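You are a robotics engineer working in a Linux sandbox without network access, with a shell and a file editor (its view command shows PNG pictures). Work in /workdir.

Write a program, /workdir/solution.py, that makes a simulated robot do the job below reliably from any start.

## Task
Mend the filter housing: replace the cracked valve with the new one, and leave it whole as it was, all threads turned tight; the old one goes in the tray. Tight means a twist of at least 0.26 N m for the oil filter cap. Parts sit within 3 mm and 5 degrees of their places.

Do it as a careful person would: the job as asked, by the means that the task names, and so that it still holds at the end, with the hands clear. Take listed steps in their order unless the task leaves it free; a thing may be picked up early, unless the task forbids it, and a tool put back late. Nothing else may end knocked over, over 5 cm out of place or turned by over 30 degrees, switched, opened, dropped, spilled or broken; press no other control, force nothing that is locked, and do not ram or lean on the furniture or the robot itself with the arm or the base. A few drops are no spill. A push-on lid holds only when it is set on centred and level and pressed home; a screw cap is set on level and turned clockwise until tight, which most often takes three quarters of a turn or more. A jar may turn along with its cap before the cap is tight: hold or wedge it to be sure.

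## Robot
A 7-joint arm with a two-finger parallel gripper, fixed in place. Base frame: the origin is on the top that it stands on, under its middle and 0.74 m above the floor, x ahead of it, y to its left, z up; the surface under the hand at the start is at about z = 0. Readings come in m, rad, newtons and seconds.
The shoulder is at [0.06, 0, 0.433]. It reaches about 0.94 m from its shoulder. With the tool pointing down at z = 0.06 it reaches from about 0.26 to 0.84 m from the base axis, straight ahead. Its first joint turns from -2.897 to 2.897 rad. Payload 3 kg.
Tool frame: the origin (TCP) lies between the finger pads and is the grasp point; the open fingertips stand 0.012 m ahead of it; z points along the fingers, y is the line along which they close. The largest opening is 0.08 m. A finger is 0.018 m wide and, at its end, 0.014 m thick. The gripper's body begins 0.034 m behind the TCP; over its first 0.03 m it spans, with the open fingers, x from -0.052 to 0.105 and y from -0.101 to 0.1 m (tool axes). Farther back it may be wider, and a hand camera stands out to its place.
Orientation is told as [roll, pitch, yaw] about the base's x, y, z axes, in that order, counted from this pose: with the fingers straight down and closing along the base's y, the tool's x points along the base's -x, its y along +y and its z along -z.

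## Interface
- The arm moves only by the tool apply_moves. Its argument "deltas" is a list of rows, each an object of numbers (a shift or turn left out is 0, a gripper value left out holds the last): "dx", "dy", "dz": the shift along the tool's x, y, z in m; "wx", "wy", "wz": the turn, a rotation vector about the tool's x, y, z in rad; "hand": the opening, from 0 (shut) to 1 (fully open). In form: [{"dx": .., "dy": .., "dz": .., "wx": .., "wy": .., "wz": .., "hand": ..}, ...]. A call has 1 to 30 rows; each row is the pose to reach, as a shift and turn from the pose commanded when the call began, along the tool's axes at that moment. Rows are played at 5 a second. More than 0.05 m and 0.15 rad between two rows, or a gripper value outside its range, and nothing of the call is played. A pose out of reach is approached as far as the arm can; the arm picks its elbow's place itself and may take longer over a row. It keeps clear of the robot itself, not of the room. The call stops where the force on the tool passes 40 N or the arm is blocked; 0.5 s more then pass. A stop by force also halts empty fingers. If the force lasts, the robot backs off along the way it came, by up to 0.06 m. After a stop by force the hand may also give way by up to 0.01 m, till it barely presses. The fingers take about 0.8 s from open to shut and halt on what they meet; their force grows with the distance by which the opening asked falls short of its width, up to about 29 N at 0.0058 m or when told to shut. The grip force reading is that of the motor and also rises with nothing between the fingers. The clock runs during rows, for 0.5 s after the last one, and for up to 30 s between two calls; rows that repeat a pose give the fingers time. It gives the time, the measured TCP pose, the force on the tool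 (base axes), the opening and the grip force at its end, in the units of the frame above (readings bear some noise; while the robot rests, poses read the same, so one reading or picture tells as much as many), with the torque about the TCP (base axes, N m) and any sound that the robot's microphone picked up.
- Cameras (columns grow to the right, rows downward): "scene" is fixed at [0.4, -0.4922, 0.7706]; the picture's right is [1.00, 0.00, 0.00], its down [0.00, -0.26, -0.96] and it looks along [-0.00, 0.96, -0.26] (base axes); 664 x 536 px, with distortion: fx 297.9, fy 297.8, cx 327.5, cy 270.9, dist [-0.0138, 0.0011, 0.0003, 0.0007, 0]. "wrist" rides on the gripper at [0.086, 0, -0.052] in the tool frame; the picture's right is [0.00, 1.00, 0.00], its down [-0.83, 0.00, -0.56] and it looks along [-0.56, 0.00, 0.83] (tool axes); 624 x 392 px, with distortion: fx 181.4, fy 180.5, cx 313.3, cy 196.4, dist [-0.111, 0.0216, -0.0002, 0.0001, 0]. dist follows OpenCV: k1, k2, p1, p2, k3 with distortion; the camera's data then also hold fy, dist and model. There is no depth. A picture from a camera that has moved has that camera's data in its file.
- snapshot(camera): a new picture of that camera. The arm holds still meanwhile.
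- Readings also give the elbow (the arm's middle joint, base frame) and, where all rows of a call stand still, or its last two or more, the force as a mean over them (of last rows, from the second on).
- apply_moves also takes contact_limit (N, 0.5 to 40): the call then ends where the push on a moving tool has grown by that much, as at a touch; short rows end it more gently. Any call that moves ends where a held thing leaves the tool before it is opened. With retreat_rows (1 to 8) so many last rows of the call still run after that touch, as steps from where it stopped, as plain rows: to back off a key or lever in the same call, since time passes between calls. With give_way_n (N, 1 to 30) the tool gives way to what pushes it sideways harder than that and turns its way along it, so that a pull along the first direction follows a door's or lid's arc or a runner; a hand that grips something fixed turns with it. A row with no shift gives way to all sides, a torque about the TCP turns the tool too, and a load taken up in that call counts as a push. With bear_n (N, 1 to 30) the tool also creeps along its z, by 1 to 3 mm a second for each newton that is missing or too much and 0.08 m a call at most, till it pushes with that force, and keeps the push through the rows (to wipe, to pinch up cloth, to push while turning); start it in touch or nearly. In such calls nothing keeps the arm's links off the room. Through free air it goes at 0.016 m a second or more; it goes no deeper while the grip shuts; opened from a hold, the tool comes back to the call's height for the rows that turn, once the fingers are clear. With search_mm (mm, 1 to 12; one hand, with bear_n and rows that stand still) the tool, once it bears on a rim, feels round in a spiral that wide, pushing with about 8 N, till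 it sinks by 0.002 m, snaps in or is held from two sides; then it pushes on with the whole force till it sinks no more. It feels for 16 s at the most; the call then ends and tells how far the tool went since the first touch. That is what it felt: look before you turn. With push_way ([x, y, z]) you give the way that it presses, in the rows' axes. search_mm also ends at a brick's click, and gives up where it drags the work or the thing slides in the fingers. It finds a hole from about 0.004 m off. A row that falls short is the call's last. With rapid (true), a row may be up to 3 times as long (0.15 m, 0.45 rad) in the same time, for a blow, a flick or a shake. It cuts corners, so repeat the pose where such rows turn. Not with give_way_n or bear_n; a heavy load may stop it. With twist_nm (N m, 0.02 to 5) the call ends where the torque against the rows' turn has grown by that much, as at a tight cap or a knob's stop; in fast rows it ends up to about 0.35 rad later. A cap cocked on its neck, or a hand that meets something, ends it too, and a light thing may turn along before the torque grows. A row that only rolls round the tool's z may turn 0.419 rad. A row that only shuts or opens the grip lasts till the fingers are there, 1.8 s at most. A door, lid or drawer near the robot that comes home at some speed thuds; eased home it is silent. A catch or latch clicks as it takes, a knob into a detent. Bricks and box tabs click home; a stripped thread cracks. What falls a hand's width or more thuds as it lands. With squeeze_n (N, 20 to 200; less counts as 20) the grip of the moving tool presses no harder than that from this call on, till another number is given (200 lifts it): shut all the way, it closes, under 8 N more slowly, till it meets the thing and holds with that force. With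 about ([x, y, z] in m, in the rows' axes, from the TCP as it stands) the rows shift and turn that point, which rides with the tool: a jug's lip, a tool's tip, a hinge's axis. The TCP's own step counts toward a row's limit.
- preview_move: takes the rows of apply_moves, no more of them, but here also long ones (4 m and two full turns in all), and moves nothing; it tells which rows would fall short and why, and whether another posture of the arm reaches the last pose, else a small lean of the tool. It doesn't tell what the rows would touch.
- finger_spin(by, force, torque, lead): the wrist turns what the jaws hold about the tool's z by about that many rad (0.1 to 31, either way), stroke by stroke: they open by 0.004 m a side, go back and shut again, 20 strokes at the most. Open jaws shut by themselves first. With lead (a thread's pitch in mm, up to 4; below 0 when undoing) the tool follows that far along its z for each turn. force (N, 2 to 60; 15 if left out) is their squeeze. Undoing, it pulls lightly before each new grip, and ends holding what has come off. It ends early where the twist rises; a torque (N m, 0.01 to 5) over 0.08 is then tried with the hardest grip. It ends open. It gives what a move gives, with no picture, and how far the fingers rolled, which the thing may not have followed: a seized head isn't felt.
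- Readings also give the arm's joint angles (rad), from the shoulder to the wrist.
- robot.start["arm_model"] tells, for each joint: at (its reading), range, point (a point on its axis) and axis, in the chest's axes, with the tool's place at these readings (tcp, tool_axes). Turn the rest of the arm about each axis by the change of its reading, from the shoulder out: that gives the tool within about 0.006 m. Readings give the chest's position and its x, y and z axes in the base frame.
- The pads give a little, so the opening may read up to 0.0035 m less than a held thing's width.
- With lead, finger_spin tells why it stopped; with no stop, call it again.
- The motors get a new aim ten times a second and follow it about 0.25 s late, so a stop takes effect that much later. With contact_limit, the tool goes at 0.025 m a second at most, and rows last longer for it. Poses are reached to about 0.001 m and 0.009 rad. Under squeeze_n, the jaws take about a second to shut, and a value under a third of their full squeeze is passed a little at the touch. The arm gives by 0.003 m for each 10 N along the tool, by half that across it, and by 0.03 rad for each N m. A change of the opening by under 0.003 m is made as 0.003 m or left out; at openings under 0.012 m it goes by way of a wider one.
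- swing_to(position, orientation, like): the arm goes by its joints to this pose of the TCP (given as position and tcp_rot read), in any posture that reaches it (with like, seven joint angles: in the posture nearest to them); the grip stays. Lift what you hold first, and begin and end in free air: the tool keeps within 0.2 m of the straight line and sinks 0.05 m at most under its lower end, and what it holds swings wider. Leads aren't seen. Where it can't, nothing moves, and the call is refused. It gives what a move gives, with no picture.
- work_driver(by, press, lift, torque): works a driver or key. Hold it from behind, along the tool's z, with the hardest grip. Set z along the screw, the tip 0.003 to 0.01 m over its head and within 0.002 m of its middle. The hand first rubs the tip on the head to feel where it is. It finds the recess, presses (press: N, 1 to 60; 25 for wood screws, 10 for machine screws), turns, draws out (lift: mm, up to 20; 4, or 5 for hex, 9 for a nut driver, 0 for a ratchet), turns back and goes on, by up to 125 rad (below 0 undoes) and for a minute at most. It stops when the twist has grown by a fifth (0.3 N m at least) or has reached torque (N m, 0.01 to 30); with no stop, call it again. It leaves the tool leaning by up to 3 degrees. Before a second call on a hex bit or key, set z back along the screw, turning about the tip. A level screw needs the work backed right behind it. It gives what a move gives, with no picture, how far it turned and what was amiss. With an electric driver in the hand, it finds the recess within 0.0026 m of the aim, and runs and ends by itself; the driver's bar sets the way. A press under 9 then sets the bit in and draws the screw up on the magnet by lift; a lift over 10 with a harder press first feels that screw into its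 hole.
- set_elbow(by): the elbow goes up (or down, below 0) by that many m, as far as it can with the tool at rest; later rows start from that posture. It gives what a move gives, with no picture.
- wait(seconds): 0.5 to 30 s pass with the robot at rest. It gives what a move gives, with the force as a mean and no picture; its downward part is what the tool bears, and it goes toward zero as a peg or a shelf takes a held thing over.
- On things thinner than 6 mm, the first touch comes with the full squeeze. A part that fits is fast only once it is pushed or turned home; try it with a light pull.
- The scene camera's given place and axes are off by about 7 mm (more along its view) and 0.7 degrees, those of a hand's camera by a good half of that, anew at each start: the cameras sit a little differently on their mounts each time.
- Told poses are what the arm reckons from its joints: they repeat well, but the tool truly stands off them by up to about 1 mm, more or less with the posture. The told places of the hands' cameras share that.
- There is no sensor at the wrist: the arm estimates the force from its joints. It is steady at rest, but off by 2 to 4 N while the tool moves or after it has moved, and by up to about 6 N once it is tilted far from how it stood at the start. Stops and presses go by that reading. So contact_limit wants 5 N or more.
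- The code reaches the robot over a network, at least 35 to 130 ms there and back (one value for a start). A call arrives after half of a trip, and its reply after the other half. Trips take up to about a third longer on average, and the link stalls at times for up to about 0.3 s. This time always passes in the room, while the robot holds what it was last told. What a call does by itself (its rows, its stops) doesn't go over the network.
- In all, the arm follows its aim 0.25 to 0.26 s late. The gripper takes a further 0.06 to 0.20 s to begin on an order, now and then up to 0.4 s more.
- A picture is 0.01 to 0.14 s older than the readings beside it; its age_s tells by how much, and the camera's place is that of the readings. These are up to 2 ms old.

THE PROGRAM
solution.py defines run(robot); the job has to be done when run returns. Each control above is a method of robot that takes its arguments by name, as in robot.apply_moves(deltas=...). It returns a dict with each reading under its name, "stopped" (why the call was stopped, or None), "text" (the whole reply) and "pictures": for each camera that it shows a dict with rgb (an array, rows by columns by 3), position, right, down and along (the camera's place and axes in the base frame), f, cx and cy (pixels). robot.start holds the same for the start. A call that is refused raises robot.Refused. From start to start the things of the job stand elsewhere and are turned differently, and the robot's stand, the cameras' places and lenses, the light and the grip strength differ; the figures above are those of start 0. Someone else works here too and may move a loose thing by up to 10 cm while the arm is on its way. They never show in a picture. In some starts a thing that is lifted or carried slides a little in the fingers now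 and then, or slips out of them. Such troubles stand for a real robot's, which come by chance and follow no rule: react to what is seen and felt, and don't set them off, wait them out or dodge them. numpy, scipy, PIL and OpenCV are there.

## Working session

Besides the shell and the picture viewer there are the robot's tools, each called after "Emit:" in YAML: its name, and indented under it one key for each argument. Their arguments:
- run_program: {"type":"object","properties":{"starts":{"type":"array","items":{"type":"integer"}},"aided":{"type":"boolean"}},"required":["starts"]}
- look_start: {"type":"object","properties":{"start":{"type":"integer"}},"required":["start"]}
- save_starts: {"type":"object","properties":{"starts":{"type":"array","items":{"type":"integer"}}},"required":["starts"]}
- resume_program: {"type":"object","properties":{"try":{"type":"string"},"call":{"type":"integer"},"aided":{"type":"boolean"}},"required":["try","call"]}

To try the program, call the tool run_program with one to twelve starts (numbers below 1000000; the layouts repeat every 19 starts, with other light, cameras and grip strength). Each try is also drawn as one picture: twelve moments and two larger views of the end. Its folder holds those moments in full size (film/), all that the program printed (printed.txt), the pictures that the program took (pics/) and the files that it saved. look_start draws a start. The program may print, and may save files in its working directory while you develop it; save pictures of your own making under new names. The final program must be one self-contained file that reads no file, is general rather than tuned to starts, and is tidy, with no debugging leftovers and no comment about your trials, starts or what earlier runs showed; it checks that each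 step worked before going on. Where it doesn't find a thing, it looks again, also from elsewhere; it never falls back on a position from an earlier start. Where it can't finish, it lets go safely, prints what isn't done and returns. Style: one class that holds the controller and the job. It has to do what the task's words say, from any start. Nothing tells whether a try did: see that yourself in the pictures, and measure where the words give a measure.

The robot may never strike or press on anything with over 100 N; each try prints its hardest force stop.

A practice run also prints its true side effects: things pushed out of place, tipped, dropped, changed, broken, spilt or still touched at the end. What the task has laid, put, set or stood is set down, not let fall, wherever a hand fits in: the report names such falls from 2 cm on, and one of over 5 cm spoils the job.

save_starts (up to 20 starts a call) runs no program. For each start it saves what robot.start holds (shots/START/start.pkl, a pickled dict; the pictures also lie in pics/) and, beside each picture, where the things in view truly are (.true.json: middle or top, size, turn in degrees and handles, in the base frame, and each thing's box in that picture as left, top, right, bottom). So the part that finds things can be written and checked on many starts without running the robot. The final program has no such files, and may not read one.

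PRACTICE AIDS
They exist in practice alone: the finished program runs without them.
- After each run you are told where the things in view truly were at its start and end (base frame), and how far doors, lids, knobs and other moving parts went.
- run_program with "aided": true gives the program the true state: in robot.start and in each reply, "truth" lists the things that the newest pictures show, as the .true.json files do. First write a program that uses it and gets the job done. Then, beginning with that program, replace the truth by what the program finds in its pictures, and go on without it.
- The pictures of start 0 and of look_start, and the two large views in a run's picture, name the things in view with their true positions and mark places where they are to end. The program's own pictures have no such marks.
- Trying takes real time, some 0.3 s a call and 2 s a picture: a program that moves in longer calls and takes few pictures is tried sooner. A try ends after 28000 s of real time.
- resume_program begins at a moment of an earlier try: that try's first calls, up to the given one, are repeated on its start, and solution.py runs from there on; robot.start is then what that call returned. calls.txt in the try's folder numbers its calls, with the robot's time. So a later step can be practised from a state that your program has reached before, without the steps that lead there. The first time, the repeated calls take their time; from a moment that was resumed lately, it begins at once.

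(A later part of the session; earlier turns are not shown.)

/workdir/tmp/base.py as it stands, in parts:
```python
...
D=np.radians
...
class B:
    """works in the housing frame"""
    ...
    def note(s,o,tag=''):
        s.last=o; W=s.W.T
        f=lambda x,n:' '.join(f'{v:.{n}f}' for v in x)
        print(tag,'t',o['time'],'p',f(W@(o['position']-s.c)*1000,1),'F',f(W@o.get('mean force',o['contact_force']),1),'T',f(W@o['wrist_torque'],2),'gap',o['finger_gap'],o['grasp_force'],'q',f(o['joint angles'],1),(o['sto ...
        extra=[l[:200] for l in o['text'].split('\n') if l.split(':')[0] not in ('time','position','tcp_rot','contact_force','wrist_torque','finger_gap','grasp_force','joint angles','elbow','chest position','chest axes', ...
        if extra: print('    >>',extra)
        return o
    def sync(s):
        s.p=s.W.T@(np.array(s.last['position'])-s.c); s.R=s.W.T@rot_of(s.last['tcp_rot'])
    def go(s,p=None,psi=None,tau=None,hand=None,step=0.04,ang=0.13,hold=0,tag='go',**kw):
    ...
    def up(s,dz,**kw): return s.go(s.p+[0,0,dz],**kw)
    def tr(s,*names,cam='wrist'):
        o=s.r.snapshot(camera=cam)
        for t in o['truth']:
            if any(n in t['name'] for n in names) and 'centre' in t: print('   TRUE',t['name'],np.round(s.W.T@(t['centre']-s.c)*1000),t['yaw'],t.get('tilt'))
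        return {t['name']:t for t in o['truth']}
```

View /workdir/tmp/a.png

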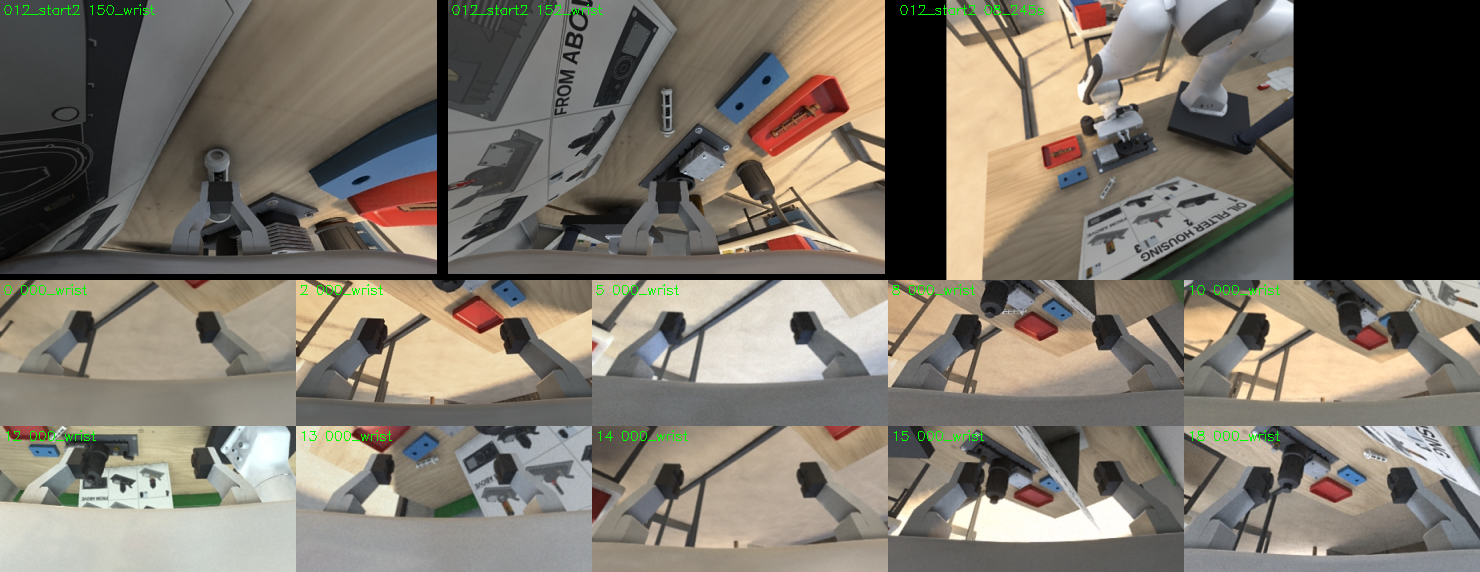

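```bash
cd /workdir; cat > tmp/e3.py <<'E'
def run(robot):
    b=B(robot,[0.3001,0.3642],D(45),psi=D(-90),tau=D(90))
    x0,y0=0.0001,0.0002
    for dx,dy in((0.003,0),(0.002,0),(0.001,0),(0,0.002),(0,0.001),(0,0)):
        b.go([x0+dx,y0+dy,0.127],hold=1,tag='over')
        for z in (0.123,0.120,0.117): 
            o=b.go([x0+dx,y0+dy,z],step=0.001,hold=2,tag='  down')
            if o['contact_force'][2]>14: break
        b.tr('crack')
        b.go([x0+dx,y0+dy,0.127],step=0.003,tag='  up')
    b.go([x0+0.003,y0,0.125],hold=1,tag='over')
    o=b.note(robot.apply_moves(deltas=[{}]*5,bear_n=20,search_mm=6,push_way=[-1,0,0]),'search'); b.sync(); b.tr('crack')
E
cat tmp/base.py tmp/e3.py > solution.py
```

```text
(no output)
```

Emit:
resume_program:
  try: "010_start2"
  call: 99
  aided: true

```text
start 2: the program ran to its end; ended at 220 s after 39 calls; force stops 0; side effects: valve old is still touched; picture: runs/013_start2/film.png
truly, at the start (base frame, m): new valve middle [0.303, 0.553, 0.013], turned 11.0 degrees; oil filter cap middle [0.3, 0.364, 0.106], turned 45.0 degrees; scrap tray top [0.576, 0.485, 0.004], turned 45.0 degrees; leaflet middle [0.131, 0.602, 0.133], turned 44.0 degrees; valve holder middle [0.463, 0.569, 0.01], turned 45.0 degrees
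truly, at the end (base frame, m): oil filter element middle [0.336, 0.159, 0.046], turned 45.0 degrees; new valve middle [0.303, 0.553, 0.013], turned 11.0 degrees; oil filter cap middle [0.512, 0.323, 0.058], turned -74.0 degrees; cracked valve middle [0.3, 0.366, 0.082], turned 45.0 degrees; scrap tray top [0.576, 0.485, 0.004], turned 45.0 degrees; valve holder middle [0.463, 0.569, 0.01], turned 45.0 degrees; leaflet middle [0.131, 0.602, 0.133], turned 44.0 degrees; tray middle [0.576, 0.485, 0.014], turned 45.0 degrees
-2.0 -2.0 6.3 T -0.39 -0.02 0.03 gap 0.0178 42.2 q -2.0 -1.0 2.5 2.1 1.6 2.1 0.1 
   TRUE cracked valve [ 1. -0. 88.] 45.0 0
  up t 189.7 p 1.3 -0.1 127.6 F -0.2 -1.8 -0.2 T -0.37 -0.13 0.23 gap 0.0178 42.1 q -2.0 -1.0 2.5 2.1 1.6 2.1 0.1 
over t 190.6 p 0.4 2.0 127.4 F -0.5 -2.3 0.1 T -0.38 -0.07 0.16 gap 0.0178 42.1 q -2.0 -1.0 2.5 2.1 1.6 2.1 0.1 
  down t 192.4 p 0.1 2.1 123.3 F -0.4 -1.9 0.4 T -0.32 -0.06 0.13 gap 0.0178 42.4 q -2.0 -1.0 2.5 2.1 1.6 2.1 0.1 
  down t 194.0 p 0.5 1.5 121.9 F -0.6 -3.3 4.8 T -0.49 -0.02 0.10 gap 0.0178 41.5 q -2.0 -1.0 2.5 2.1 1.6 2.1 0.1 
  down t 195.5 p 0.8 1.3 118.7 F -2.1 -3.0 7.0 T -0.57 0.14 0.02 gap 0.0178 41.9 q -2.0 -1.0 2.5 2.1 1.6 2.1 0.1 
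   TRUE cracked valve [ 0.  1. 87.] 45.0 1
  up t 197.0 p 0.6 2.7 127.1 F -0.3 -1.6 -1.1 T -0.25 0.03 0.08 gap 0.0178 42.2 q -2.0 -1.0 2.5 2.1 1.6 2.1 0.1 
over t 197.9 p -0.1 1.8 127.1 F -0.4 -1.3 -0.8 T -0.24 0.04 0.18 gap 0.0178 42.2 q -2.0 -1.0 2.5 2.1 1.6 2.1 0.1 
  down t 199.7 p 0.6 1.3 123.1 F -0.0 -1.8 -0.7 T -0.15 0.04 0.20 gap 0.0178 41.5 q -2.0 -1.0 2.5 2.1 1.6 2.1 0.1 
  down t 201.3 p 0.6 1.7 120.4 F -0.7 -2.0 1.2 T -0.27 0.16 0.15 gap 0.0178 41.8 q -2.0 -1.0 2.5 2.1 1.6 2.1 0.1 
  down t 202.8 p 0.6 1.5 119.0 F -1.6 -2.2 5.8 T -0.38 0.17 -0.07 gap 0.0178 42.3 q -2.0 -1.0 2.5 2.1 1.6 2.1 0.1 
   TRUE cracked valve [ 0.  1. 88.] 45.0 1
  up t 204.3 p 0.4 1.2 127.1 F 0.1 -1.6 0.4 T -0.33 -0.01 0.12 gap 0.0178 42.2 q -2.0 -1.0 2.5 2.1 1.6 2.1 0.1 
over t 205.3 p -0.1 0.2 126.9 F 0.1 -1.1 0.5 T -0.34 -0.07 0.16 gap 0.0178 42.2 q -2.0 -1.0 2.5 2.1 1.6 2.1 0.1 
  down t 207.0 p -0.1 0.2 123.5 F -0.6 -1.1 1.4 T -0.44 -0.11 0.25 gap 0.0178 41.8 q -2.0 -1.0 2.5 2.1 1.6 2.1 0.1 
  down t 208.6 p 0.2 1.1 120.4 F -1.2 0.1 2.6 T -0.25 -0.07 0.14 gap 0.0178 41.7 q -2.0 -1.0 2.5 2.1 1.6 2.1 0.1 
  down t 210.2 p 0.4 1.3 119.1 F -2.0 -1.4 6.0 T -0.43 -0.19 0.06 gap 0.0178 41.6 q -2.0 -1.0 2.6 2.1 1.6 2.1 0.1 
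   TRUE cracked valve [ 1. -0. 88.] 45.0 0
  up t 211.6 p -0.1 0.5 127.1 F -2.1 -2.1 -0.1 T -0.20 -0.03 -0.08 gap 0.0178 41.8 q -2.0 -1.0 2.5 2.1 1.6 2.1 0.1 
over t 212.6 p 3.5 0.4 125.2 F -2.3 -2.2 0.2 T -0.29 0.02 -0.17 gap 0.0178 41.3 q -2.0 -1.0 2.5 2.1 1.6 2.1 0.1 
search t 219.8 p 0.6 3.0 112.7 F -1.1 -2.0 7.3 T -0.30 -0.06 -0.15 gap 0.0178 42.3 q -2.0 -1.1 2.6 2.1 1.6 2.1 0.1 stopped in row 5: it sank and bears again, or is held from two sides; 
    >> ['the tool went since the first touch: [-0.004, -0.0001, -0.0106]']
   TRUE cracked valve [ 1.  1. 82.] 45.0 2
```

```bash
cd /workdir; cat runs/013_start2/printed.txt | sed 's/ gap.* q [-0-9. ]*//' | head -24
```

```text
over t 168.7 p 3.3 0.5 127.6 F -0.1 -2.3 0.8 T -0.25 0.00 -0.07
  down t 170.5 p 3.1 0.6 123.5 F -0.0 -2.3 2.3 T -0.54 -0.14 -0.06
  down t 172.0 p 3.3 0.6 123.6 F -2.2 -3.0 13.1 T -0.64 0.00 -0.07
  down t 173.6 p 4.0 0.6 123.5 F -4.7 -3.9 23.6 T -0.72 0.18 -0.05
   TRUE cracked valve [ 4. -0. 92.] 45.0 1
  up t 175.0 p 3.3 0.1 127.5 F -0.6 -1.8 1.9 T -0.36 -0.06 -0.01
over t 176.0 p 2.3 0.5 127.3 F -0.5 -2.1 1.8 T -0.35 -0.06 -0.07
  down t 177.8 p 2.3 0.6 123.4 F -0.7 -2.1 2.4 T -0.56 0.02 0.03
  down t 179.3 p 2.5 0.6 122.9 F -3.3 -3.2 13.2 T -0.59 0.18 -0.01
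  down t 180.9 p 2.9 0.6 123.1 F -5.8 -4.0 23.3 T -0.63 0.35 0.00
   TRUE cracked valve [ 3. -0. 92.] 45.0 1
  up t 182.3 p 2.5 0.4 127.5 F -0.3 -1.8 1.0 T -0.27 -0.06 -0.06
over t 183.3 p 1.6 1.0 127.4 F -0.3 -1.7 0.4 T -0.23 0.01 0.07
  down t 185.1 p 1.1 0.8 123.6 F -0.6 -1.6 0.9 T -0.38 -0.07 -0.04
  down t 186.7 p 0.9 0.5 120.4 F -1.3 -1.9 2.0 T -0.31 0.00 0.02
  down t 188.2 p 1.1 0.7 119.1 F -2.0 -2.0 6.3 T -0.39 -0.02 0.03
   TRUE cracked valve [ 1. -0. 88.] 45.0 0
  up t 189.7 p 1.3 -0.1 127.6 F -0.2 -1.8 -0.2 T -0.37 -0.13 0.23
over t 190.6 p 0.4 2.0 127.4 F -0.5 -2.3 0.1 T -0.38 -0.07 0.16
  down t 192.4 p 0.1 2.1 123.3 F -0.4 -1.9 0.4 T -0.32 -0.06 0.13
  down t 194.0 p 0.5 1.5 121.9 F -0.6 -3.3 4.8 T -0.49 -0.02 0.10
  down t 195.5 p 0.8 1.3 118.7 F -2.1 -3.0 7.0 T -0.57 0.14 0.02
   TRUE cracked valve [ 0.  1. 87.] 45.0 1
  up t 197.0 p 0.6 2.7 127.1 F -0.3 -1.6 -1.1 T -0.25 0.03 0.08
```

```bash
cd /workdir; tail -2 runs/013_start2/calls.txt; cat > tmp/e3.py <<'E'
def run(robot):
    b=B(robot,[0.3001,0.3642],D(45),psi=D(-90),tau=D(90))
    for k in range(4): b.up(-0.002,step=0.001,hold=2,tag='push')
    b.tr('crack')
    b.go(hand=0.6); b.up(0.1); b.go([0,0,0.22],tau=0); b.tr('crack')
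    b.go(psi=0,hand=0); b.go([0,0,0.15]); b.up(-0.02,step=0.001,contact_limit=6,tag='touch')
    for k in range(3): b.up(-0.003,step=0.001,hold=2,tag='press')
    b.go([0,0,0.22]); t=b.tr('crack','elem')['oil filter element']; e=(b.W.T@(t['centre']-b.c))[:2]
    b.go([*e,0.22],hand=1); b.go([*e,0.078]); b.go(hand=0,hold=1); b.go([*e,0.22]); b.go([0,0,0.22]); b.tr('elem')
    for dx in (0.004,0.003,0.002):
        b.go([dx,0,0.211],hold=1,tag='over')
        for z in (0.205,0.201,0.197): 
            o=b.go([dx,0,z],step=0.001,hold=2,tag='  down')
            if o['contact_force'][2]>14: break
        b.tr('elem','crack')
        b.go([dx,0,0.211],step=0.003,tag='  up')
    b.go([0,0,0.211])
    for z in (0.2,0.19,0.17,0.15,0.13,0.126,0.123,0.12,0.117): b.go([0,0,z],step=0.003,hold=2,tag='  on')
    b.tr('elem','crack'); b.up(0.004); b.go(hand=1); b.up(0.1); b.tr('elem','crack','cap')
E
cat tmp/base.py tmp/e3.py > solution.py
```

```text
137 219.8 s apply_moves
138 219.8 s snapshot
```

Emit:
resume_program:
  try: "013_start2"
  call: 137
  aided: true

```text
start 2: the program ran to its end; ended at 300 s after 56 calls; force stops 0; side effects: none; picture: runs/014_start2/film.png
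truly, at the start (base frame, m): new valve middle [0.303, 0.553, 0.013], turned 11.0 degrees; oil filter cap middle [0.3, 0.364, 0.106], turned 45.0 degrees; scrap tray top [0.576, 0.485, 0.004], turned 45.0 degrees; leaflet middle [0.131, 0.602, 0.133], turned 44.0 degrees; valve holder middle [0.463, 0.569, 0.01], turned 45.0 degrees
truly, at the end (base frame, m): oil filter element middle [0.301, 0.365, 0.092], turned 45.0 degrees; new valve middle [0.303, 0.553, 0.013], turned 11.0 degrees; oil filter cap middle [0.512, 0.323, 0.058], turned -74.0 degrees; cracked valve middle [0.301, 0.365, 0.078], turned 46.0 degrees; scrap tray top [0.576, 0.485, 0.004], turned 45.0 degrees; leaflet middle [0.131, 0.602, 0.133], turned 44.0 degrees; valve holder middle [0.463, 0.569, 0.01], turned 45.0 degrees; tray middle [0.576, 0.485, 0.014], turned 45.0 degrees
 46.0 2
  up t 272.0 p 2.8 0.1 211.0 F -0.8 -0.3 -1.0 T 0.23 0.06 0.03 gap 0.054 41.5 q -1.0 -0.3 2.1 2.6 0.5 0.5 -0.2 
over t 272.9 p 1.8 0.4 210.8 F -0.9 -0.1 -1.2 T 0.22 0.09 0.07 gap 0.054 42.3 q -1.0 -0.3 2.1 2.6 0.5 0.5 -0.2 
  down t 275.1 p 1.6 -0.4 205.5 F -0.8 -0.8 -0.7 T 0.18 -0.06 0.03 gap 0.054 41.7 q -1.0 -0.3 2.1 2.6 0.6 0.5 -0.2 
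  down t 276.9 p 2.4 0.3 202.9 F -1.8 0.0 6.3 T 0.06 0.09 -0.03 gap 0.054 42.1 q -1.1 -0.3 2.1 2.6 0.6 0.5 -0.2 
  down t 278.6 p 2.6 -0.1 200.7 F -0.1 -0.1 8.6 T 0.01 -0.08 -0.14 gap 0.054 42.0 q -1.1 -0.3 2.2 2.6 0.6 0.5 -0.2 
   TRUE oil filter element [  3.  -0. 170.] 45.0 0
   TRUE cracked valve [ 1. -0. 79.] 46.0 2
  up t 280.4 p 1.5 0.6 211.4 F -0.1 -0.8 -1.8 T -0.03 0.10 -0.06 gap 0.054 41.3 q -1.0 -0.3 2.1 2.6 0.5 0.5 -0.2 
go t 281.2 p -0.1 -0.1 210.8 F -0.2 -0.9 -1.1 T -0.02 0.11 -0.02 gap 0.054 41.8 q -1.0 -0.3 2.1 2.6 0.5 0.5 -0.2 
  on t 283.0 p 0.6 0.1 202.4 F -0.6 -0.7 4.8 T 0.20 -0.03 -0.07 gap 0.054 42.2 q -1.0 -0.3 2.1 2.6 0.6 0.5 -0.2 
  on t 284.8 p 0.8 -0.1 194.8 F -1.3 0.6 12.8 T 0.06 -0.01 0.08 gap 0.054 42.2 q -1.1 -0.3 2.2 2.6 0.6 0.5 -0.3 
    >> ['heard: snap']
  on t 287.1 p 1.1 -0.2 175.2 F -1.3 0.4 12.0 T 0.06 0.02 -0.04 gap 0.054 41.8 q -1.2 -0.4 2.3 2.6 0.7 0.4 -0.3 
  on t 289.5 p 0.9 -0.5 154.9 F -2.1 -1.2 12.2 T 0.30 -0.08 0.01 gap 0.054 42.3 q -1.3 -0.4 2.4 2.5 0.8 0.4 -0.4 
  on t 291.9 p 0.8 -0.0 134.7 F -2.5 -0.4 12.5 T 0.01 -0.13 -0.06 gap 0.054 41.3 q -1.3 -0.5 2.5 2.5 0.9 0.4 -0.5 
  on t 293.2 p 0.8 0.2 131.2 F -3.1 -2.0 13.1 T 0.13 0.03 -0.25 gap 0.054 42.4 q -1.3 -0.5 2.5 2.5 0.9 0.4 -0.5 
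  on t 294.4 p 1.0 0.1 127.8 F -2.4 -2.5 12.9 T 0.06 0.19 0.00 gap 0.054 41.8 q -1.3 -0.5 2.5 2.5 0.9 0.4 -0.5 
  on t 295.6 p 0.8 0.1 124.6 F -1.5 -2.1 12.8 T 0.28 0.28 0.12 gap 0.054 42.1 q -1.4 -0.5 2.5 2.5 1.0 0.4 -0.5 
  on t 296.7 p 1.0 -0.0 123.4 F -1.5 -1.3 16.4 T 0.28 0.33 0.11 gap 0.054 41.5 q -1.4 -0.5 2.5 2.5 1.0 0.4 -0.5 
   TRUE oil filter element [ 1. -0. 92.] 45.0 0
   TRUE cracked valve [ 1. -0. 78.] 46.0 1
go t 297.6 p 0.9 0.2 123.4 F 0.4 -2.2 4.7 T 0.25 0.20 0.09 gap 0.054 41.9 q -1.4 -0.5 2.5 2.5 1.0 0.4 -0.5 
go t 299.2 p 0.9 0.1 123.4 F -0.3 -1.9 -0.3 T 0.26 0.23 0.11 gap 0.08 0.1 q -1.4 -0.5 2.5 2.5 1.0 0.4 -0.5 
go t 300.3 p -1.2 0.6 221.1 F -1.8 -0.9 -0.8 T 0.10 -0.21 -0.14 gap 0.08 0.1 q -0.9 -0.2 2.0 2.6 0.5 0.5 -0.1 
   TRUE oil filter element [ 1. -0. 92.] 45.0 0
   TRUE oil filter cap [ 121. -179.   58.] -74.0 0
   TRUE cracked valve [ 1. -0. 78.] 46.0 1
```

```bash
cd /workdir; cat runs/014_start2/printed.txt | sed 's/ T .* q [-0-9. ]*//' | head -52;  tail -2 runs/014_start2/calls.txt
```

```text
push t 221.2 p 0.6 3.3 112.9 F -2.8 -1.2 7.3
push t 222.5 p 0.6 3.2 112.9 F -4.2 -1.9 14.2
push t 223.9 p 1.0 3.1 112.8 F -4.9 -2.4 20.7
push t 225.3 p 1.3 3.0 110.9 F -5.6 -2.5 20.3
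   TRUE cracked valve [ 1.  1. 80.] 45.0 2
go t 226.9 p 1.2 2.9 110.9 F -1.2 -0.6 -0.2
go t 228.2 p 0.4 3.3 205.2 F -1.6 -1.2 0.1
go t 231.7 p 0.3 0.3 220.2 F -0.2 -0.8 0.4
   TRUE cracked valve [ 1.  1. 80.] 45.0 2
go t 234.9 p 0.6 0.2 220.0 F -0.8 -0.2 -0.2
go t 235.9 p 0.1 0.4 150.3 F -1.7 -1.4 -1.4
touch t 238.8 p 0.3 0.1 141.8 F -1.1 -1.4 -0.7stopped in row 12: the force on the tool changed by as much as was ask
press t 240.3 p 0.6 -0.1 141.8 F -2.8 -2.3 7.9
press t 241.9 p 0.9 0.1 141.7 F -2.9 -3.0 16.5
press t 243.5 p 1.3 -0.3 141.8 F -6.2 -3.5 26.4
go t 244.7 p -0.4 -0.5 220.0 F -0.5 -1.5 -0.7
   TRUE oil filter element [-120. -170.   46.] 45.0 0
   TRUE cracked valve [ 2.  1. 80.] 45.0 2
go t 246.7 p -119.9 -170.7 219.7 F 1.3 0.3 -1.1
go t 249.0 p -119.7 -170.3 77.3 F -1.1 -0.4 -1.0
go t 250.9 p -119.9 -170.5 77.7 F -1.1 -1.2 -1.2
go t 253.4 p -119.9 -170.1 219.4 F -2.1 -1.8 -2.7
go t 255.3 p -0.0 -0.3 219.8 F -1.3 -1.3 -0.7
   TRUE oil filter element [ -0.  -0. 189.] 45.0 0
over t 256.3 p 3.5 0.1 211.2 F 0.1 -1.5 0.6
  down t 258.5 p 3.3 -0.1 205.3 F 0.1 -1.5 0.8
  down t 260.2 p 3.7 -0.2 202.4 F -1.9 -2.1 4.5
  down t 262.0 p 4.3 -0.1 200.2 F -3.2 -2.6 9.8
   TRUE oil filter element [  4.  -0. 169.] 45.0 1
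   TRUE cracked valve [ 1. -0. 79.] 46.0 2
  up t 263.6 p 4.0 -0.0 211.3 F -1.3 -0.8 -0.4
over t 264.6 p 3.0 0.4 211.1 F -1.1 -1.1 -0.2
  down t 266.8 p 2.7 -0.4 205.6 F -1.1 -0.5 0.6
  down t 268.6 p 2.8 -0.1 202.8 F -1.8 -1.3 3.8
  down t 270.3 p 3.7 0.3 200.3 F -1.8 -1.7 10.3
   TRUE oil filter element [  4.  -0. 169.] 45.0 0
   TRUE cracked valve [ 2.  1. 79.] 46.0 2
  up t 272.0 p 2.8 0.1 211.0 F -0.8 -0.3 -1.0
over t 272.9 p 1.8 0.4 210.8 F -0.9 -0.1 -1.2
  down t 275.1 p 1.6 -0.4 205.5 F -0.8 -0.8 -0.7
  down t 276.9 p 2.4 0.3 202.9 F -1.8 0.0 6.3
  down t 278.6 p 2.6 -0.1 200.7 F -0.1 -0.1 8.6
   TRUE oil filter element [  3.  -0. 170.] 45.0 0
   TRUE cracked valve [ 1. -0. 79.] 46.0 2
  up t 280.4 p 1.5 0.6 211.4 F -0.1 -0.8 -1.8
go t 281.2 p -0.1 -0.1 210.8 F -0.2 -0.9 -1.1
  on t 283.0 p 0.6 0.1 202.4 F -0.6 -0.7 4.8
  on t 284.8 p 0.8 -0.1 194.8 F -1.3 0.6 12.8
    >> ['heard: snap']
  on t 287.1 p 1.1 -0.2 175.2 F -1.3 0.4 12.0
  on t 289.5 p 0.9 -0.5 154.9 F -2.1 -1.2 12.2
  on t 291.9 p 0.8 -0.0 134.7 F -2.5 -0.4 12.5
192 300.3 s apply_moves
193 300.4 s snapshot
```

```bash
cd /workdir; cat > tmp/e3.py <<'E'
def run(robot):
    b=B(robot,[0.3001,0.3642],D(45),psi=0,tau=0)
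    e=[0.121,-0.179]
    b.go([*e,0.22],hand=0.6); b.tr('cap'); b.go([*e,0.1135]); b.go(hand=0,hold=1); b.tr('cap'); b.go([*e,0.265]); b.tr('cap'); b.go([0,0,0.265],psi=D(120)); b.tr('cap')
    for dx in (0.004,0.002,0):
        b.go([dx,0,0.258],hold=1,tag='over')
        o=b.go([dx,0,0.165],step=0.002,contact_limit=7,tag='  down')
        b.tr('cap','elem')
        if dx: b.go([dx,0,0.258],step=0.02,tag='  up')
    for k in range(7):
        o=b.go(b.p+[0,0,-0.0015-0.002*(k==0)],D(-60),hold=1,twist_nm=0.3,tag='turn'); b.tr('cap')
        if o['stopped']: break
        b.go(hand=0.5,tag='open'); b.go(psi=D(120),tag='rew'); b.go(hand=0,hold=1,tag='shut')
    print('psi',np.degrees(b.psi))
    for k in range(14):
        b.go(psi=b.psi-D(3),ang=0.02,hold=2,tag='more'); print('   rot',b.last['tcp_rot'][2],b.tr()['oil filter cap']['yaw'])
E
cat tmp/base.py tmp/e3.py > solution.py
```

```text
(no output)
```

Emit:
resume_program:
  try: "014_start2"
  call: 193
  aided: true

```text
start 2: the program ran to its end; ended at 455 s after 97 calls; force stops 0; side effects: none; picture: runs/015_start2/film.png
truly, at the start (base frame, m): new valve middle [0.303, 0.553, 0.013], turned 11.0 degrees; oil filter cap middle [0.3, 0.364, 0.106], turned 45.0 degrees; scrap tray top [0.576, 0.485, 0.004], turned 45.0 degrees; leaflet middle [0.131, 0.602, 0.133], turned 44.0 degrees; valve holder middle [0.463, 0.569, 0.01], turned 45.0 degrees
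truly, at the end (base frame, m): new valve middle [0.303, 0.553, 0.013], turned 11.0 degrees; oil filter cap middle [0.3, 0.364, 0.115], turned -135.0 degrees; scrap tray top [0.576, 0.485, 0.004], turned 45.0 degrees; leaflet middle [0.131, 0.602, 0.133], turned 44.0 degrees; valve holder middle [0.463, 0.569, 0.01], turned 45.0 degrees; tray middle [0.576, 0.485, 0.014], turned 45.0 degrees
 
turn t 423.3 p -0.3 0.1 238.2 F -0.8 -1.1 -1.5 T 0.00 0.03 -0.02 gap 0.0 32.8 q -0.7 -0.3 1.8 2.6 0.6 0.6 0.8 
   TRUE oil filter cap [ -0.  -0. 115.] -135.0 0
open t 424.6 p 0.1 0.1 238.2 F -0.9 -1.1 -1.5 T -0.02 0.01 -0.02 gap 0.0399 0.1 q -0.7 -0.3 1.8 2.6 0.6 0.6 0.8 
rew t 428.7 p -0.4 -0.6 238.6 F -1.8 -1.3 -2.4 T 0.28 -0.06 0.02 gap 0.0399 0.0 q -1.0 -0.1 2.0 2.6 0.2 0.5 -1.1 
rew t 430.7 p -0.2 -0.4 238.5 F -1.8 -0.8 -1.0 T 0.02 0.01 -0.01 gap 0.0399 0.1 q -1.1 -0.1 2.1 2.6 0.1 0.5 -2.0 
shut t 432.5 p -0.2 -0.4 238.5 F -1.9 -0.9 -1.0 T 0.03 -0.03 -0.04 gap 0.0 32.6 q -1.1 -0.1 2.1 2.6 0.1 0.5 -2.0 
psi 119.99999999999999
more t 434.1 p -0.2 -0.4 238.4 F -1.8 -1.7 -0.3 T 0.30 -0.11 -0.09 gap 0.0 32.4 q -1.1 -0.1 2.1 2.6 0.1 0.5 -1.9 
   rot 2.835 -135.0
more t 435.7 p -0.1 -0.7 238.3 F -1.6 -1.4 -0.2 T 0.15 0.01 0.02 gap 0.0 32.0 q -1.1 -0.1 2.1 2.6 0.1 0.5 -1.9 
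   rot 2.782 -135.0
more t 437.3 p -0.2 -0.6 238.3 F -1.5 -1.2 -0.4 T 0.14 -0.03 -0.05 gap 0.0 32.4 q -1.1 -0.1 2.1 2.6 0.1 0.5 -1.8 
   rot 2.729 -135.0
more t 439.0 p -0.2 -0.5 238.2 F -1.5 -0.7 0.0 T 0.13 -0.04 -0.19 gap 0.0 32.5 q -1.1 -0.1 2.1 2.6 0.1 0.5 -1.8 
   rot 2.679 -135.0
more t 440.6 p -0.1 -0.7 238.1 F -2.0 -0.4 -0.2 T 0.04 0.09 0.01 gap 0.0 32.8 q -1.1 -0.1 2.1 2.6 0.1 0.5 -1.7 
   rot 2.62 -135.0
more t 442.2 p -0.1 -0.8 238.1 F -1.7 -0.3 -0.6 T 0.05 0.15 0.01 gap 0.0 32.7 q -1.1 -0.1 2.1 2.6 0.1 0.5 -1.7 
   rot 2.573 -135.0
more t 443.9 p -0.2 -0.5 238.0 F -1.9 0.3 -1.1 T 0.21 -0.03 -0.23 gap 0.0 32.2 q -1.1 -0.1 2.1 2.6 0.1 0.5 -1.6 
   rot 2.52 -135.0
more t 445.5 p -0.3 -0.4 237.9 F -1.7 -0.1 -1.6 T 0.05 -0.04 0.04 gap 0.0 32.2 q -1.1 -0.1 2.1 2.6 0.1 0.5 -1.6 
   rot 2.466 -135.0
more t 447.1 p -0.4 -0.8 238.5 F -1.5 -0.5 -1.3 T 0.11 -0.03 0.01 gap 0.0 32.2 q -1.0 -0.1 2.1 2.6 0.1 0.5 -1.5 
   rot 2.416 -135.0
more t 448.8 p -0.3 -0.7 238.4 F -1.4 -0.6 -1.2 T 0.18 -0.10 -0.05 gap 0.0 32.5 q -1.0 -0.1 2.0 2.6 0.1 0.5 -1.5 
   rot 2.365 -135.0
more t 450.4 p -0.4 -0.5 238.3 F -1.2 -1.1 -0.9 T 0.11 -0.04 0.11 gap 0.0 32.7 q -1.0 -0.1 2.0 2.6 0.2 0.5 -1.4 
   rot 2.309 -135.0
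more t 452.1 p -0.1 -0.4 238.0 F -2.0 -1.1 -0.7 T 0.23 -0.07 0.06 gap 0.0 31.5 q -1.1 -0.1 2.1 2.6 0.1 0.5 -1.4 
   rot 2.255 -135.0
more t 453.7 p 0.1 -0.4 237.9 F -1.9 -0.6 -0.5 T 0.06 -0.16 -0.05 gap 0.0 32.3 q -1.1 -0.1 2.1 2.6 0.1 0.5 -1.3 
   rot 2.201 -135.0
more t 455.4 p 0.1 -0.2 237.9 F -1.9 -0.8 -0.2 T 0.30 -0.02 -0.17 gap 0.0 31.8 q -1.1 -0.1 2.1 2.6 0.1 0.5 -1.3 
   rot 2.154 -135.0
```

```bash
cd /workdir; cat runs/015_start2/printed.txt | sed 's/ q [-0-9. ]*/ /' | grep -vE "^(go|rew|open|shut|  up|over)" | head -42 | cut -c1-150
```

```text
   TRUE oil filter cap [ 121. -179.   58.] -74.0 0
   TRUE oil filter cap [ 121. -179.   58.] -75.0 0
   TRUE oil filter cap [ 120. -180.  209.] -75.0 0
   TRUE oil filter cap [  1.  -1. 210.] 45.0 0
  down t 313.1 p 4.4 -0.4 251.1 F -0.2 -2.1 1.3 T 0.30 0.11 -0.13 gap 0.0235 41.7 stopped in row 6: the force on the tool changed by as much as was as
   TRUE oil filter element [-0. -0. 92.] 45.0 0
   TRUE oil filter cap [  5.  -1. 196.] 46.0 0
  down t 316.8 p 2.5 0.5 250.5 F -1.4 -1.7 -0.1 T 0.23 0.14 -0.01 gap 0.0235 41.7 stopped in row 6: the force on the tool changed by as much as was as
   TRUE oil filter element [-0. -0. 92.] 45.0 1
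   TRUE oil filter cap [  3.  -1. 196.] 46.0 0
  down t 320.5 p 0.3 -0.7 250.7 F -0.3 0.0 -1.1 T 0.08 0.20 -0.02 gap 0.0235 42.3 stopped in row 7: the force on the tool changed by as much as was as
   TRUE oil filter element [-0. -0. 92.] 45.0 1
   TRUE oil filter cap [  1.  -1. 196.] 45.0 0
turn t 325.5 p -0.5 -0.2 248.1 F 0.5 -0.5 -0.7 T 0.23 0.33 0.03 gap 0.0235 42.2 
turn t 327.7 p -0.3 -0.4 247.0 F -0.6 -2.1 1.4 T 0.30 -0.01 -0.01 gap 0.0235 42.0 
   TRUE oil filter cap [ -1.   1. 192.] -134.0 0
turn t 340.6 p 0.2 -0.4 246.1 F -0.5 -0.5 -0.4 T -0.01 0.02 -0.06 gap 0.0 32.2 
turn t 342.8 p -0.1 -0.6 245.3 F -0.8 0.6 -1.1 T 0.01 0.12 -0.21 gap 0.0 32.2 
   TRUE oil filter cap [ -0.  -0. 115.] -135.0 0
turn t 356.2 p 0.1 -0.1 244.7 F -0.5 -1.2 -1.6 T 0.13 0.05 -0.03 gap 0.0 32.8 
turn t 358.8 p 0.2 -0.4 244.0 F -0.4 -0.8 1.3 T 0.08 0.06 -0.04 gap 0.0 32.3 
   TRUE oil filter cap [ -0.  -0. 115.] -135.0 0
turn t 371.9 p 0.1 -0.4 243.5 F 0.1 -0.3 -1.1 T -0.13 0.21 0.04 gap 0.0 31.7 
turn t 374.1 p -0.3 -0.0 242.6 F -0.6 -0.6 -1.2 T 0.07 0.07 -0.03 gap 0.0 32.5 
   TRUE oil filter cap [ -0.  -0. 115.] -135.0 0
turn t 389.4 p 0.2 -0.9 241.7 F -1.3 -1.6 -1.0 T 0.17 -0.06 -0.02 gap 0.0 32.3 
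turn t 391.5 p 0.2 -0.4 241.2 F -1.5 -1.9 -0.8 T 0.37 -0.04 -0.29 gap 0.0 32.6 
   TRUE oil filter cap [ -0.  -0. 115.] -135.0 0
turn t 406.1 p 0.4 -0.5 240.1 F 0.2 0.8 -0.7 T -0.10 0.17 0.08 gap 0.0 32.5 
turn t 408.2 p 0.5 -0.8 239.5 F -0.6 -1.9 -1.1 T 0.20 0.24 0.16 gap 0.0 32.2 
   TRUE oil filter cap [ -0.  -0. 115.] -135.0 0
turn t 421.2 p -0.1 -0.1 238.7 F -1.3 -0.1 -0.6 T 0.01 -0.05 -0.03 gap 0.0 32.3 
turn t 423.3 p -0.3 0.1 238.2 F -0.8 -1.1 -1.5 T 0.00 0.03 -0.02 gap 0.0 32.8 
   TRUE oil filter cap [ -0.  -0. 115.] -135.0 0
psi 119.99999999999999
more t 434.1 p -0.2 -0.4 238.4 F -1.8 -1.7 -0.3 T 0.30 -0.11 -0.09 gap 0.0 32.4 
   rot 2.835 -135.0
more t 435.7 p -0.1 -0.7 238.3 F -1.6 -1.4 -0.2 T 0.15 0.01 0.02 gap 0.0 32.0 
   rot 2.782 -135.0
more t 437.3 p -0.2 -0.6 238.3 F -1.5 -1.2 -0.4 T 0.14 -0.03 -0.05 gap 0.0 32.4 
   rot 2.729 -135.0
more t 439.0 p -0.2 -0.5 238.2 F -1.5 -0.7 0.0 T 0.13 -0.04 -0.19 gap 0.0 32.5 
```

```bash
cd /workdir; grep -E " 31[0-9]\.| 32[0-5]\." runs/015_start2/calls.txt | tr '\n' ';'; cat > tmp/e3.py <<'E'
def run(robot):
    b=B(robot,[0.3001,0.3642],D(45),psi=D(120),tau=0)
    for dx,dy in ((0.002,0.002),(-0.003,0)):
        b.go([dx,dy,0.253],hold=1,tag='over')
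        o=b.note(robot.apply_moves(deltas=[{}]*5,bear_n=8,search_mm=6),'search'); b.sync(); b.tr('cap','elem')
        if dx>0: b.up(0.258-b.p[2],step=0.01,tag='  up')
    b.go([0,0,b.p[2]],tag='centre')
    o=b.go([0,0,0.165],step=0.002,contact_limit=7,tag='  down'); b.tr('cap')
    for k in range(8):
        o=b.go(b.p+[0,0,-0.0015-0.001*(k==0)],D(-60),hold=1,twist_nm=0.3,tag='turn'); b.tr('cap')
        if o['stopped']: break
        b.go(hand=0.5,tag='open'); b.go([0,0,b.p[2]],psi=D(120),tag='rew'); b.go(hand=0,hold=1,tag='shut')
    print('psi',np.degrees(b.psi))
    for k in range(14):
        b.go(psi=b.psi-D(2),ang=0.02,hold=2,tag='more'); print('   rot',round(np.degrees(b.last['tcp_rot'][2]),1),b.tr()['oil filter cap']['yaw'])
E
cat tmp/base.py tmp/e3.py > solution.py
```

```text
201 310.3 s apply_moves;202 310.3 s snapshot;203 311.3 s apply_moves;204 313.1 s apply_moves;205 313.2 s snapshot;206 314.0 s apply_moves;207 314.9 s apply_moves;208 316.8 s apply_moves;209 316.9 s snapshot;210 317.6 s apply_moves;211 318.6 s apply_moves;212 320.5 s apply_moves;213 320.5 s snapshot;214 325.5 s apply_moves;
```

Emit:
resume_program:
  try: "015_start2"
  call: 203
  aided: true

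```text
start 2: the program ran to its end; ended at 450 s after 76 calls; force stops 0; side effects: filter cap is still touched; picture: runs/016_start2/film.png
truly, at the start (base frame, m): new valve middle [0.303, 0.553, 0.013], turned 11.0 degrees; oil filter cap middle [0.3, 0.364, 0.106], turned 45.0 degrees; scrap tray top [0.576, 0.485, 0.004], turned 45.0 degrees; leaflet middle [0.131, 0.602, 0.133], turned 44.0 degrees; valve holder middle [0.463, 0.569, 0.01], turned 45.0 degrees
truly, at the end (base frame, m): new valve middle [0.303, 0.553, 0.013], turned 11.0 degrees; oil filter cap middle [0.3, 0.364, 0.106], turned 45.0 degrees; scrap tray top [0.576, 0.485, 0.004], turned 45.0 degrees; leaflet middle [0.131, 0.602, 0.133], turned 44.0 degrees; valve holder middle [0.463, 0.569, 0.01], turned 45.0 degrees; tray middle [0.576, 0.485, 0.014], turned 45.0 degrees
0.2 -1.9 -1.6 T 0.33 0.16 -0.21 gap 0.0397 0.1 q -1.1 -0.5 2.2 2.5 0.9 0.5 -1.7 
rew t 418.4 p 1.1 -1.1 161.5 F -2.0 -2.3 -0.5 T 0.21 -0.08 -0.11 gap 0.0397 0.0 q -1.3 -0.4 2.4 2.5 0.8 0.4 -2.4 
shut t 419.7 p 0.7 -1.4 161.4 F -3.1 -2.8 -0.4 T 0.23 -0.01 -0.09 gap 0.0235 41.4 q -1.3 -0.4 2.4 2.5 0.8 0.4 -2.4 
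turn t 427.5 p -1.1 -0.3 160.3 F -7.8 0.4 2.5 T 0.09 0.15 0.03 gap 0.0235 42.4 q -0.9 -0.6 2.1 2.5 1.1 0.6 -0.4 
turn t 429.4 p -0.4 0.6 160.2 F -1.1 -1.5 -1.1 T 0.08 0.16 -0.37 gap 0.0235 41.9 q -0.9 -0.7 2.0 2.5 1.2 0.7 0.2 stopped in row 7: the torque grew by the amount asked; the commanded p
   TRUE oil filter cap [ -0.  -0. 106.] 56.0 0
psi -48.380450991271864
more t 430.8 p -0.4 0.5 160.2 F -0.8 -1.5 -1.2 T 0.01 0.11 0.41 gap 0.0235 41.5 q -0.9 -0.7 2.0 2.5 1.2 0.7 0.2 
   rot -3.8 56.0
more t 432.3 p -0.4 0.5 160.2 F -0.5 -1.4 -1.0 T 0.24 -0.04 0.44 gap 0.0235 41.9 q -0.9 -0.7 2.0 2.5 1.2 0.7 0.3 
   rot -5.8 54.0
more t 433.7 p -0.3 0.6 160.2 F -0.2 -1.5 -0.6 T 0.30 0.16 0.39 gap 0.0235 42.0 q -0.9 -0.7 2.0 2.5 1.2 0.7 0.3 
   rot -7.7 52.0
more t 435.2 p -0.3 0.6 160.2 F -0.7 -1.4 -0.5 T 0.12 0.18 0.43 gap 0.0235 41.9 q -0.9 -0.7 2.0 2.5 1.2 0.7 0.3 
   rot -10.1 50.0
more t 436.6 p -0.3 0.6 160.1 F -1.0 -1.9 0.0 T 0.18 0.06 0.42 gap 0.0235 42.4 q -0.9 -0.7 2.0 2.5 1.2 0.7 0.4 
   rot -11.8 48.0
more t 438.0 p -0.2 0.6 160.1 F -1.2 -2.7 -0.1 T 0.40 -0.05 0.41 gap 0.0235 42.6 q -0.9 -0.7 2.0 2.5 1.2 0.7 0.4 
   rot -13.7 46.0
more t 439.5 p -0.3 0.7 160.1 F -1.5 -3.4 -0.2 T 0.36 -0.06 0.65 gap 0.0235 42.4 q -0.9 -0.7 2.0 2.5 1.2 0.7 0.4 
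   rot -15.2 45.0
more t 440.9 p -0.4 0.9 160.1 F -1.4 -3.1 0.1 T 0.24 0.06 1.09 gap 0.0237 41.8 q -0.8 -0.8 2.0 2.5 1.2 0.7 0.4 
   rot -16.6 45.0
more t 442.4 p -0.4 1.1 160.1 F 0.4 -0.2 -0.2 T 0.13 0.12 1.10 gap 0.0241 42.0 q -0.8 -0.8 2.0 2.5 1.2 0.7 0.5 
   rot -18.4 45.0
more t 443.8 p -0.4 1.4 159.9 F 0.7 0.8 -1.0 T 0.40 0.17 0.81 gap 0.0246 42.3 q -0.8 -0.8 2.0 2.5 1.2 0.7 0.5 
   rot -20.9 45.0
more t 445.2 p -0.4 1.6 159.9 F 1.0 0.8 -1.6 T 0.31 0.04 0.85 gap 0.025 41.8 q -0.8 -0.8 2.0 2.5 1.2 0.7 0.6 
   rot -22.8 45.0
more t 446.7 p -0.3 1.4 159.9 F 0.4 1.0 -0.7 T 0.13 0.06 0.84 gap 0.0254 42.1 q -0.8 -0.8 2.0 2.5 1.2 0.7 0.6 
   rot -24.9 45.0
more t 448.1 p -0.2 1.3 159.9 F 1.5 1.2 -0.2 T 0.25 -0.00 0.88 gap 0.0256 41.5 q -0.8 -0.8 2.0 2.5 1.3 0.7 0.6 
   rot -26.8 45.0
more t 449.6 p -0.1 1.1 159.9 F 1.2 2.2 -0.5 T 0.08 -0.06 0.82 gap 0.026 42.0 q -0.8 -0.8 2.0 2.5 1.3 0.7 0.7 
   rot -29.3 45.0
```

```bash
cd /workdir; cat runs/016_start2/printed.txt | sed 's/ q [-0-9. ]*/ /' | grep -vE "^(go|rew|open|shut|  up|over)" | head -32 | cut -c1-170
```

```text
search t 324.9 p 2.2 2.1 172.8 F -0.4 -0.7 -0.9 T -0.06 0.13 0.11 gap 0.0235 42.6 
   TRUE oil filter element [ 1. -0. 92.] 45.0 1
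   TRUE oil filter cap [  3.   1. 118.] 45.0 0
search t 339.6 p -1.1 0.4 173.2 F -0.4 -1.4 0.8 T 0.27 0.03 0.08 gap 0.0235 41.8 
    >> ['the tool went since the first touch: [0.001, 0.001, -0.0772]']
   TRUE oil filter element [ 1. -0. 93.] 45.0 1
   TRUE oil filter cap [  0.  -1. 118.] 45.0 1
centre t 340.5 p -0.1 -0.0 172.7 F -0.6 -2.0 -1.3 T 0.25 0.01 -0.02 gap 0.0235 41.2 
  down t 341.7 p -0.7 1.3 169.8 F -1.1 -1.6 -0.3 T 0.30 0.11 0.02 gap 0.0235 42.2 stopped in row 3: the force on the tool changed by as much as was aske
   TRUE oil filter cap [ -0.  -0. 115.] 45.0 0
turn t 346.0 p 1.6 -0.6 169.3 F 6.1 -1.7 -1.0 T 0.14 0.20 -0.03 gap 0.0235 41.9 
turn t 348.1 p 1.1 -1.7 168.7 F -0.8 -3.7 2.7 T 0.04 0.07 0.09 gap 0.0235 41.7 
   TRUE oil filter cap [ -0.  -0. 114.] -135.0 0
turn t 361.7 p -1.0 -0.1 166.3 F -6.6 1.4 0.5 T 0.21 0.11 0.12 gap 0.0235 42.2 
turn t 363.8 p -0.4 0.6 166.0 F -5.1 1.7 -1.0 T 0.49 0.23 0.04 gap 0.0235 41.5 
   TRUE oil filter cap [ -0.  -0. 112.] 45.0 0
turn t 376.8 p -0.5 -0.4 165.3 F -7.4 0.9 0.8 T 0.33 0.32 0.00 gap 0.0235 41.8 
turn t 378.9 p -0.4 0.6 164.7 F -6.2 3.3 0.3 T -0.02 0.16 0.03 gap 0.0235 41.8 
   TRUE oil filter cap [ -0.  -0. 111.] -135.0 0
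turn t 392.5 p -1.1 -0.1 163.4 F -6.2 0.3 1.6 T 0.28 0.28 0.16 gap 0.0235 42.2 
turn t 394.6 p -0.4 0.6 163.0 F -5.9 1.1 -1.5 T 0.21 -0.11 -0.24 gap 0.0235 42.5 
   TRUE oil filter cap [ -0.  -0. 109.] 45.0 0
turn t 408.4 p -1.0 -0.3 162.1 F -5.2 -0.7 -1.5 T 0.19 -0.04 0.04 gap 0.0235 42.1 
turn t 410.6 p -0.4 0.5 161.5 F -7.2 1.1 1.2 T 0.32 0.16 0.06 gap 0.0235 42.0 
   TRUE oil filter cap [ -0.  -0. 108.] -135.0 0
turn t 427.5 p -1.1 -0.3 160.3 F -7.8 0.4 2.5 T 0.09 0.15 0.03 gap 0.0235 42.4 
turn t 429.4 p -0.4 0.6 160.2 F -1.1 -1.5 -1.1 T 0.08 0.16 -0.37 gap 0.0235 41.9 stopped in row 7: the torque grew by the amount asked; the commanded p
   TRUE oil filter cap [ -0.  -0. 106.] 56.0 0
psi -48.380450991271864
more t 430.8 p -0.4 0.5 160.2 F -0.8 -1.5 -1.2 T 0.01 0.11 0.41 gap 0.0235 41.5 
   rot -3.8 56.0
more t 432.3 p -0.4 0.5 160.2 F -0.5 -1.4 -1.0 T 0.24 -0.04 0.44 gap 0.0235 41.9 
```

```bash
cd /workdir; cat > tmp/e4.py <<'E'
def run(robot):
    T={t['name']:t for t in robot.start['truth']}; cap=T['oil filter cap']
    b=B(robot,cap['centre'],D(cap['yaw'])); b.note=lambda o,tag='':(setattr(b,'last',o),o['stopped'] and print('STOP',o['stopped']),o)[-1]
    log=[]
    def shot():
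        o=robot.snapshot(camera='wrist'); log.append(dict(pic=o['pictures']['wrist'],truth=o['truth'],pos=b.last['position'],rot=b.last['tcp_rot'],q=b.last['joint angles']))
    b.go([b.p[0],b.p[1],0.36])
    b.go([0.14,0.04,0.32],D(90)); shot()
    b.go([0.0,0.0,0.21],D(90)); shot()
    b.go([0.1,0.0,0.21],D(0)); shot()
    b.go([0.0,-0.02,0.21],D(-90)); shot()
    b.go([0.16,0.02,0.30],D(-90)); shot()
    print([l['q'] for l in log][-1])
    o=robot.set_elbow(by=0.1); print(o['joint angles'],o['time']-b.last['time'])
    b.last=o; b.sync()
    az=np.arctan2(o['position'][1],o['position'][0])
    try:
        o2=robot.swing_to(position=o['position'],orientation=o['tcp_rot'],like=[az,0.3,0,2.2,0,0.8,az-b.psi-D(cap['yaw'])]); print(o2['joint angles'],o2['time']-o['time'])
    except robot.Refused as e: print(e)
    pickle.dump(dict(log=log,start=robot.start),open('survey.pkl','wb'))
E
cat tmp/base.py tmp/e4.py > solution.py
```

```text
(no output)
```

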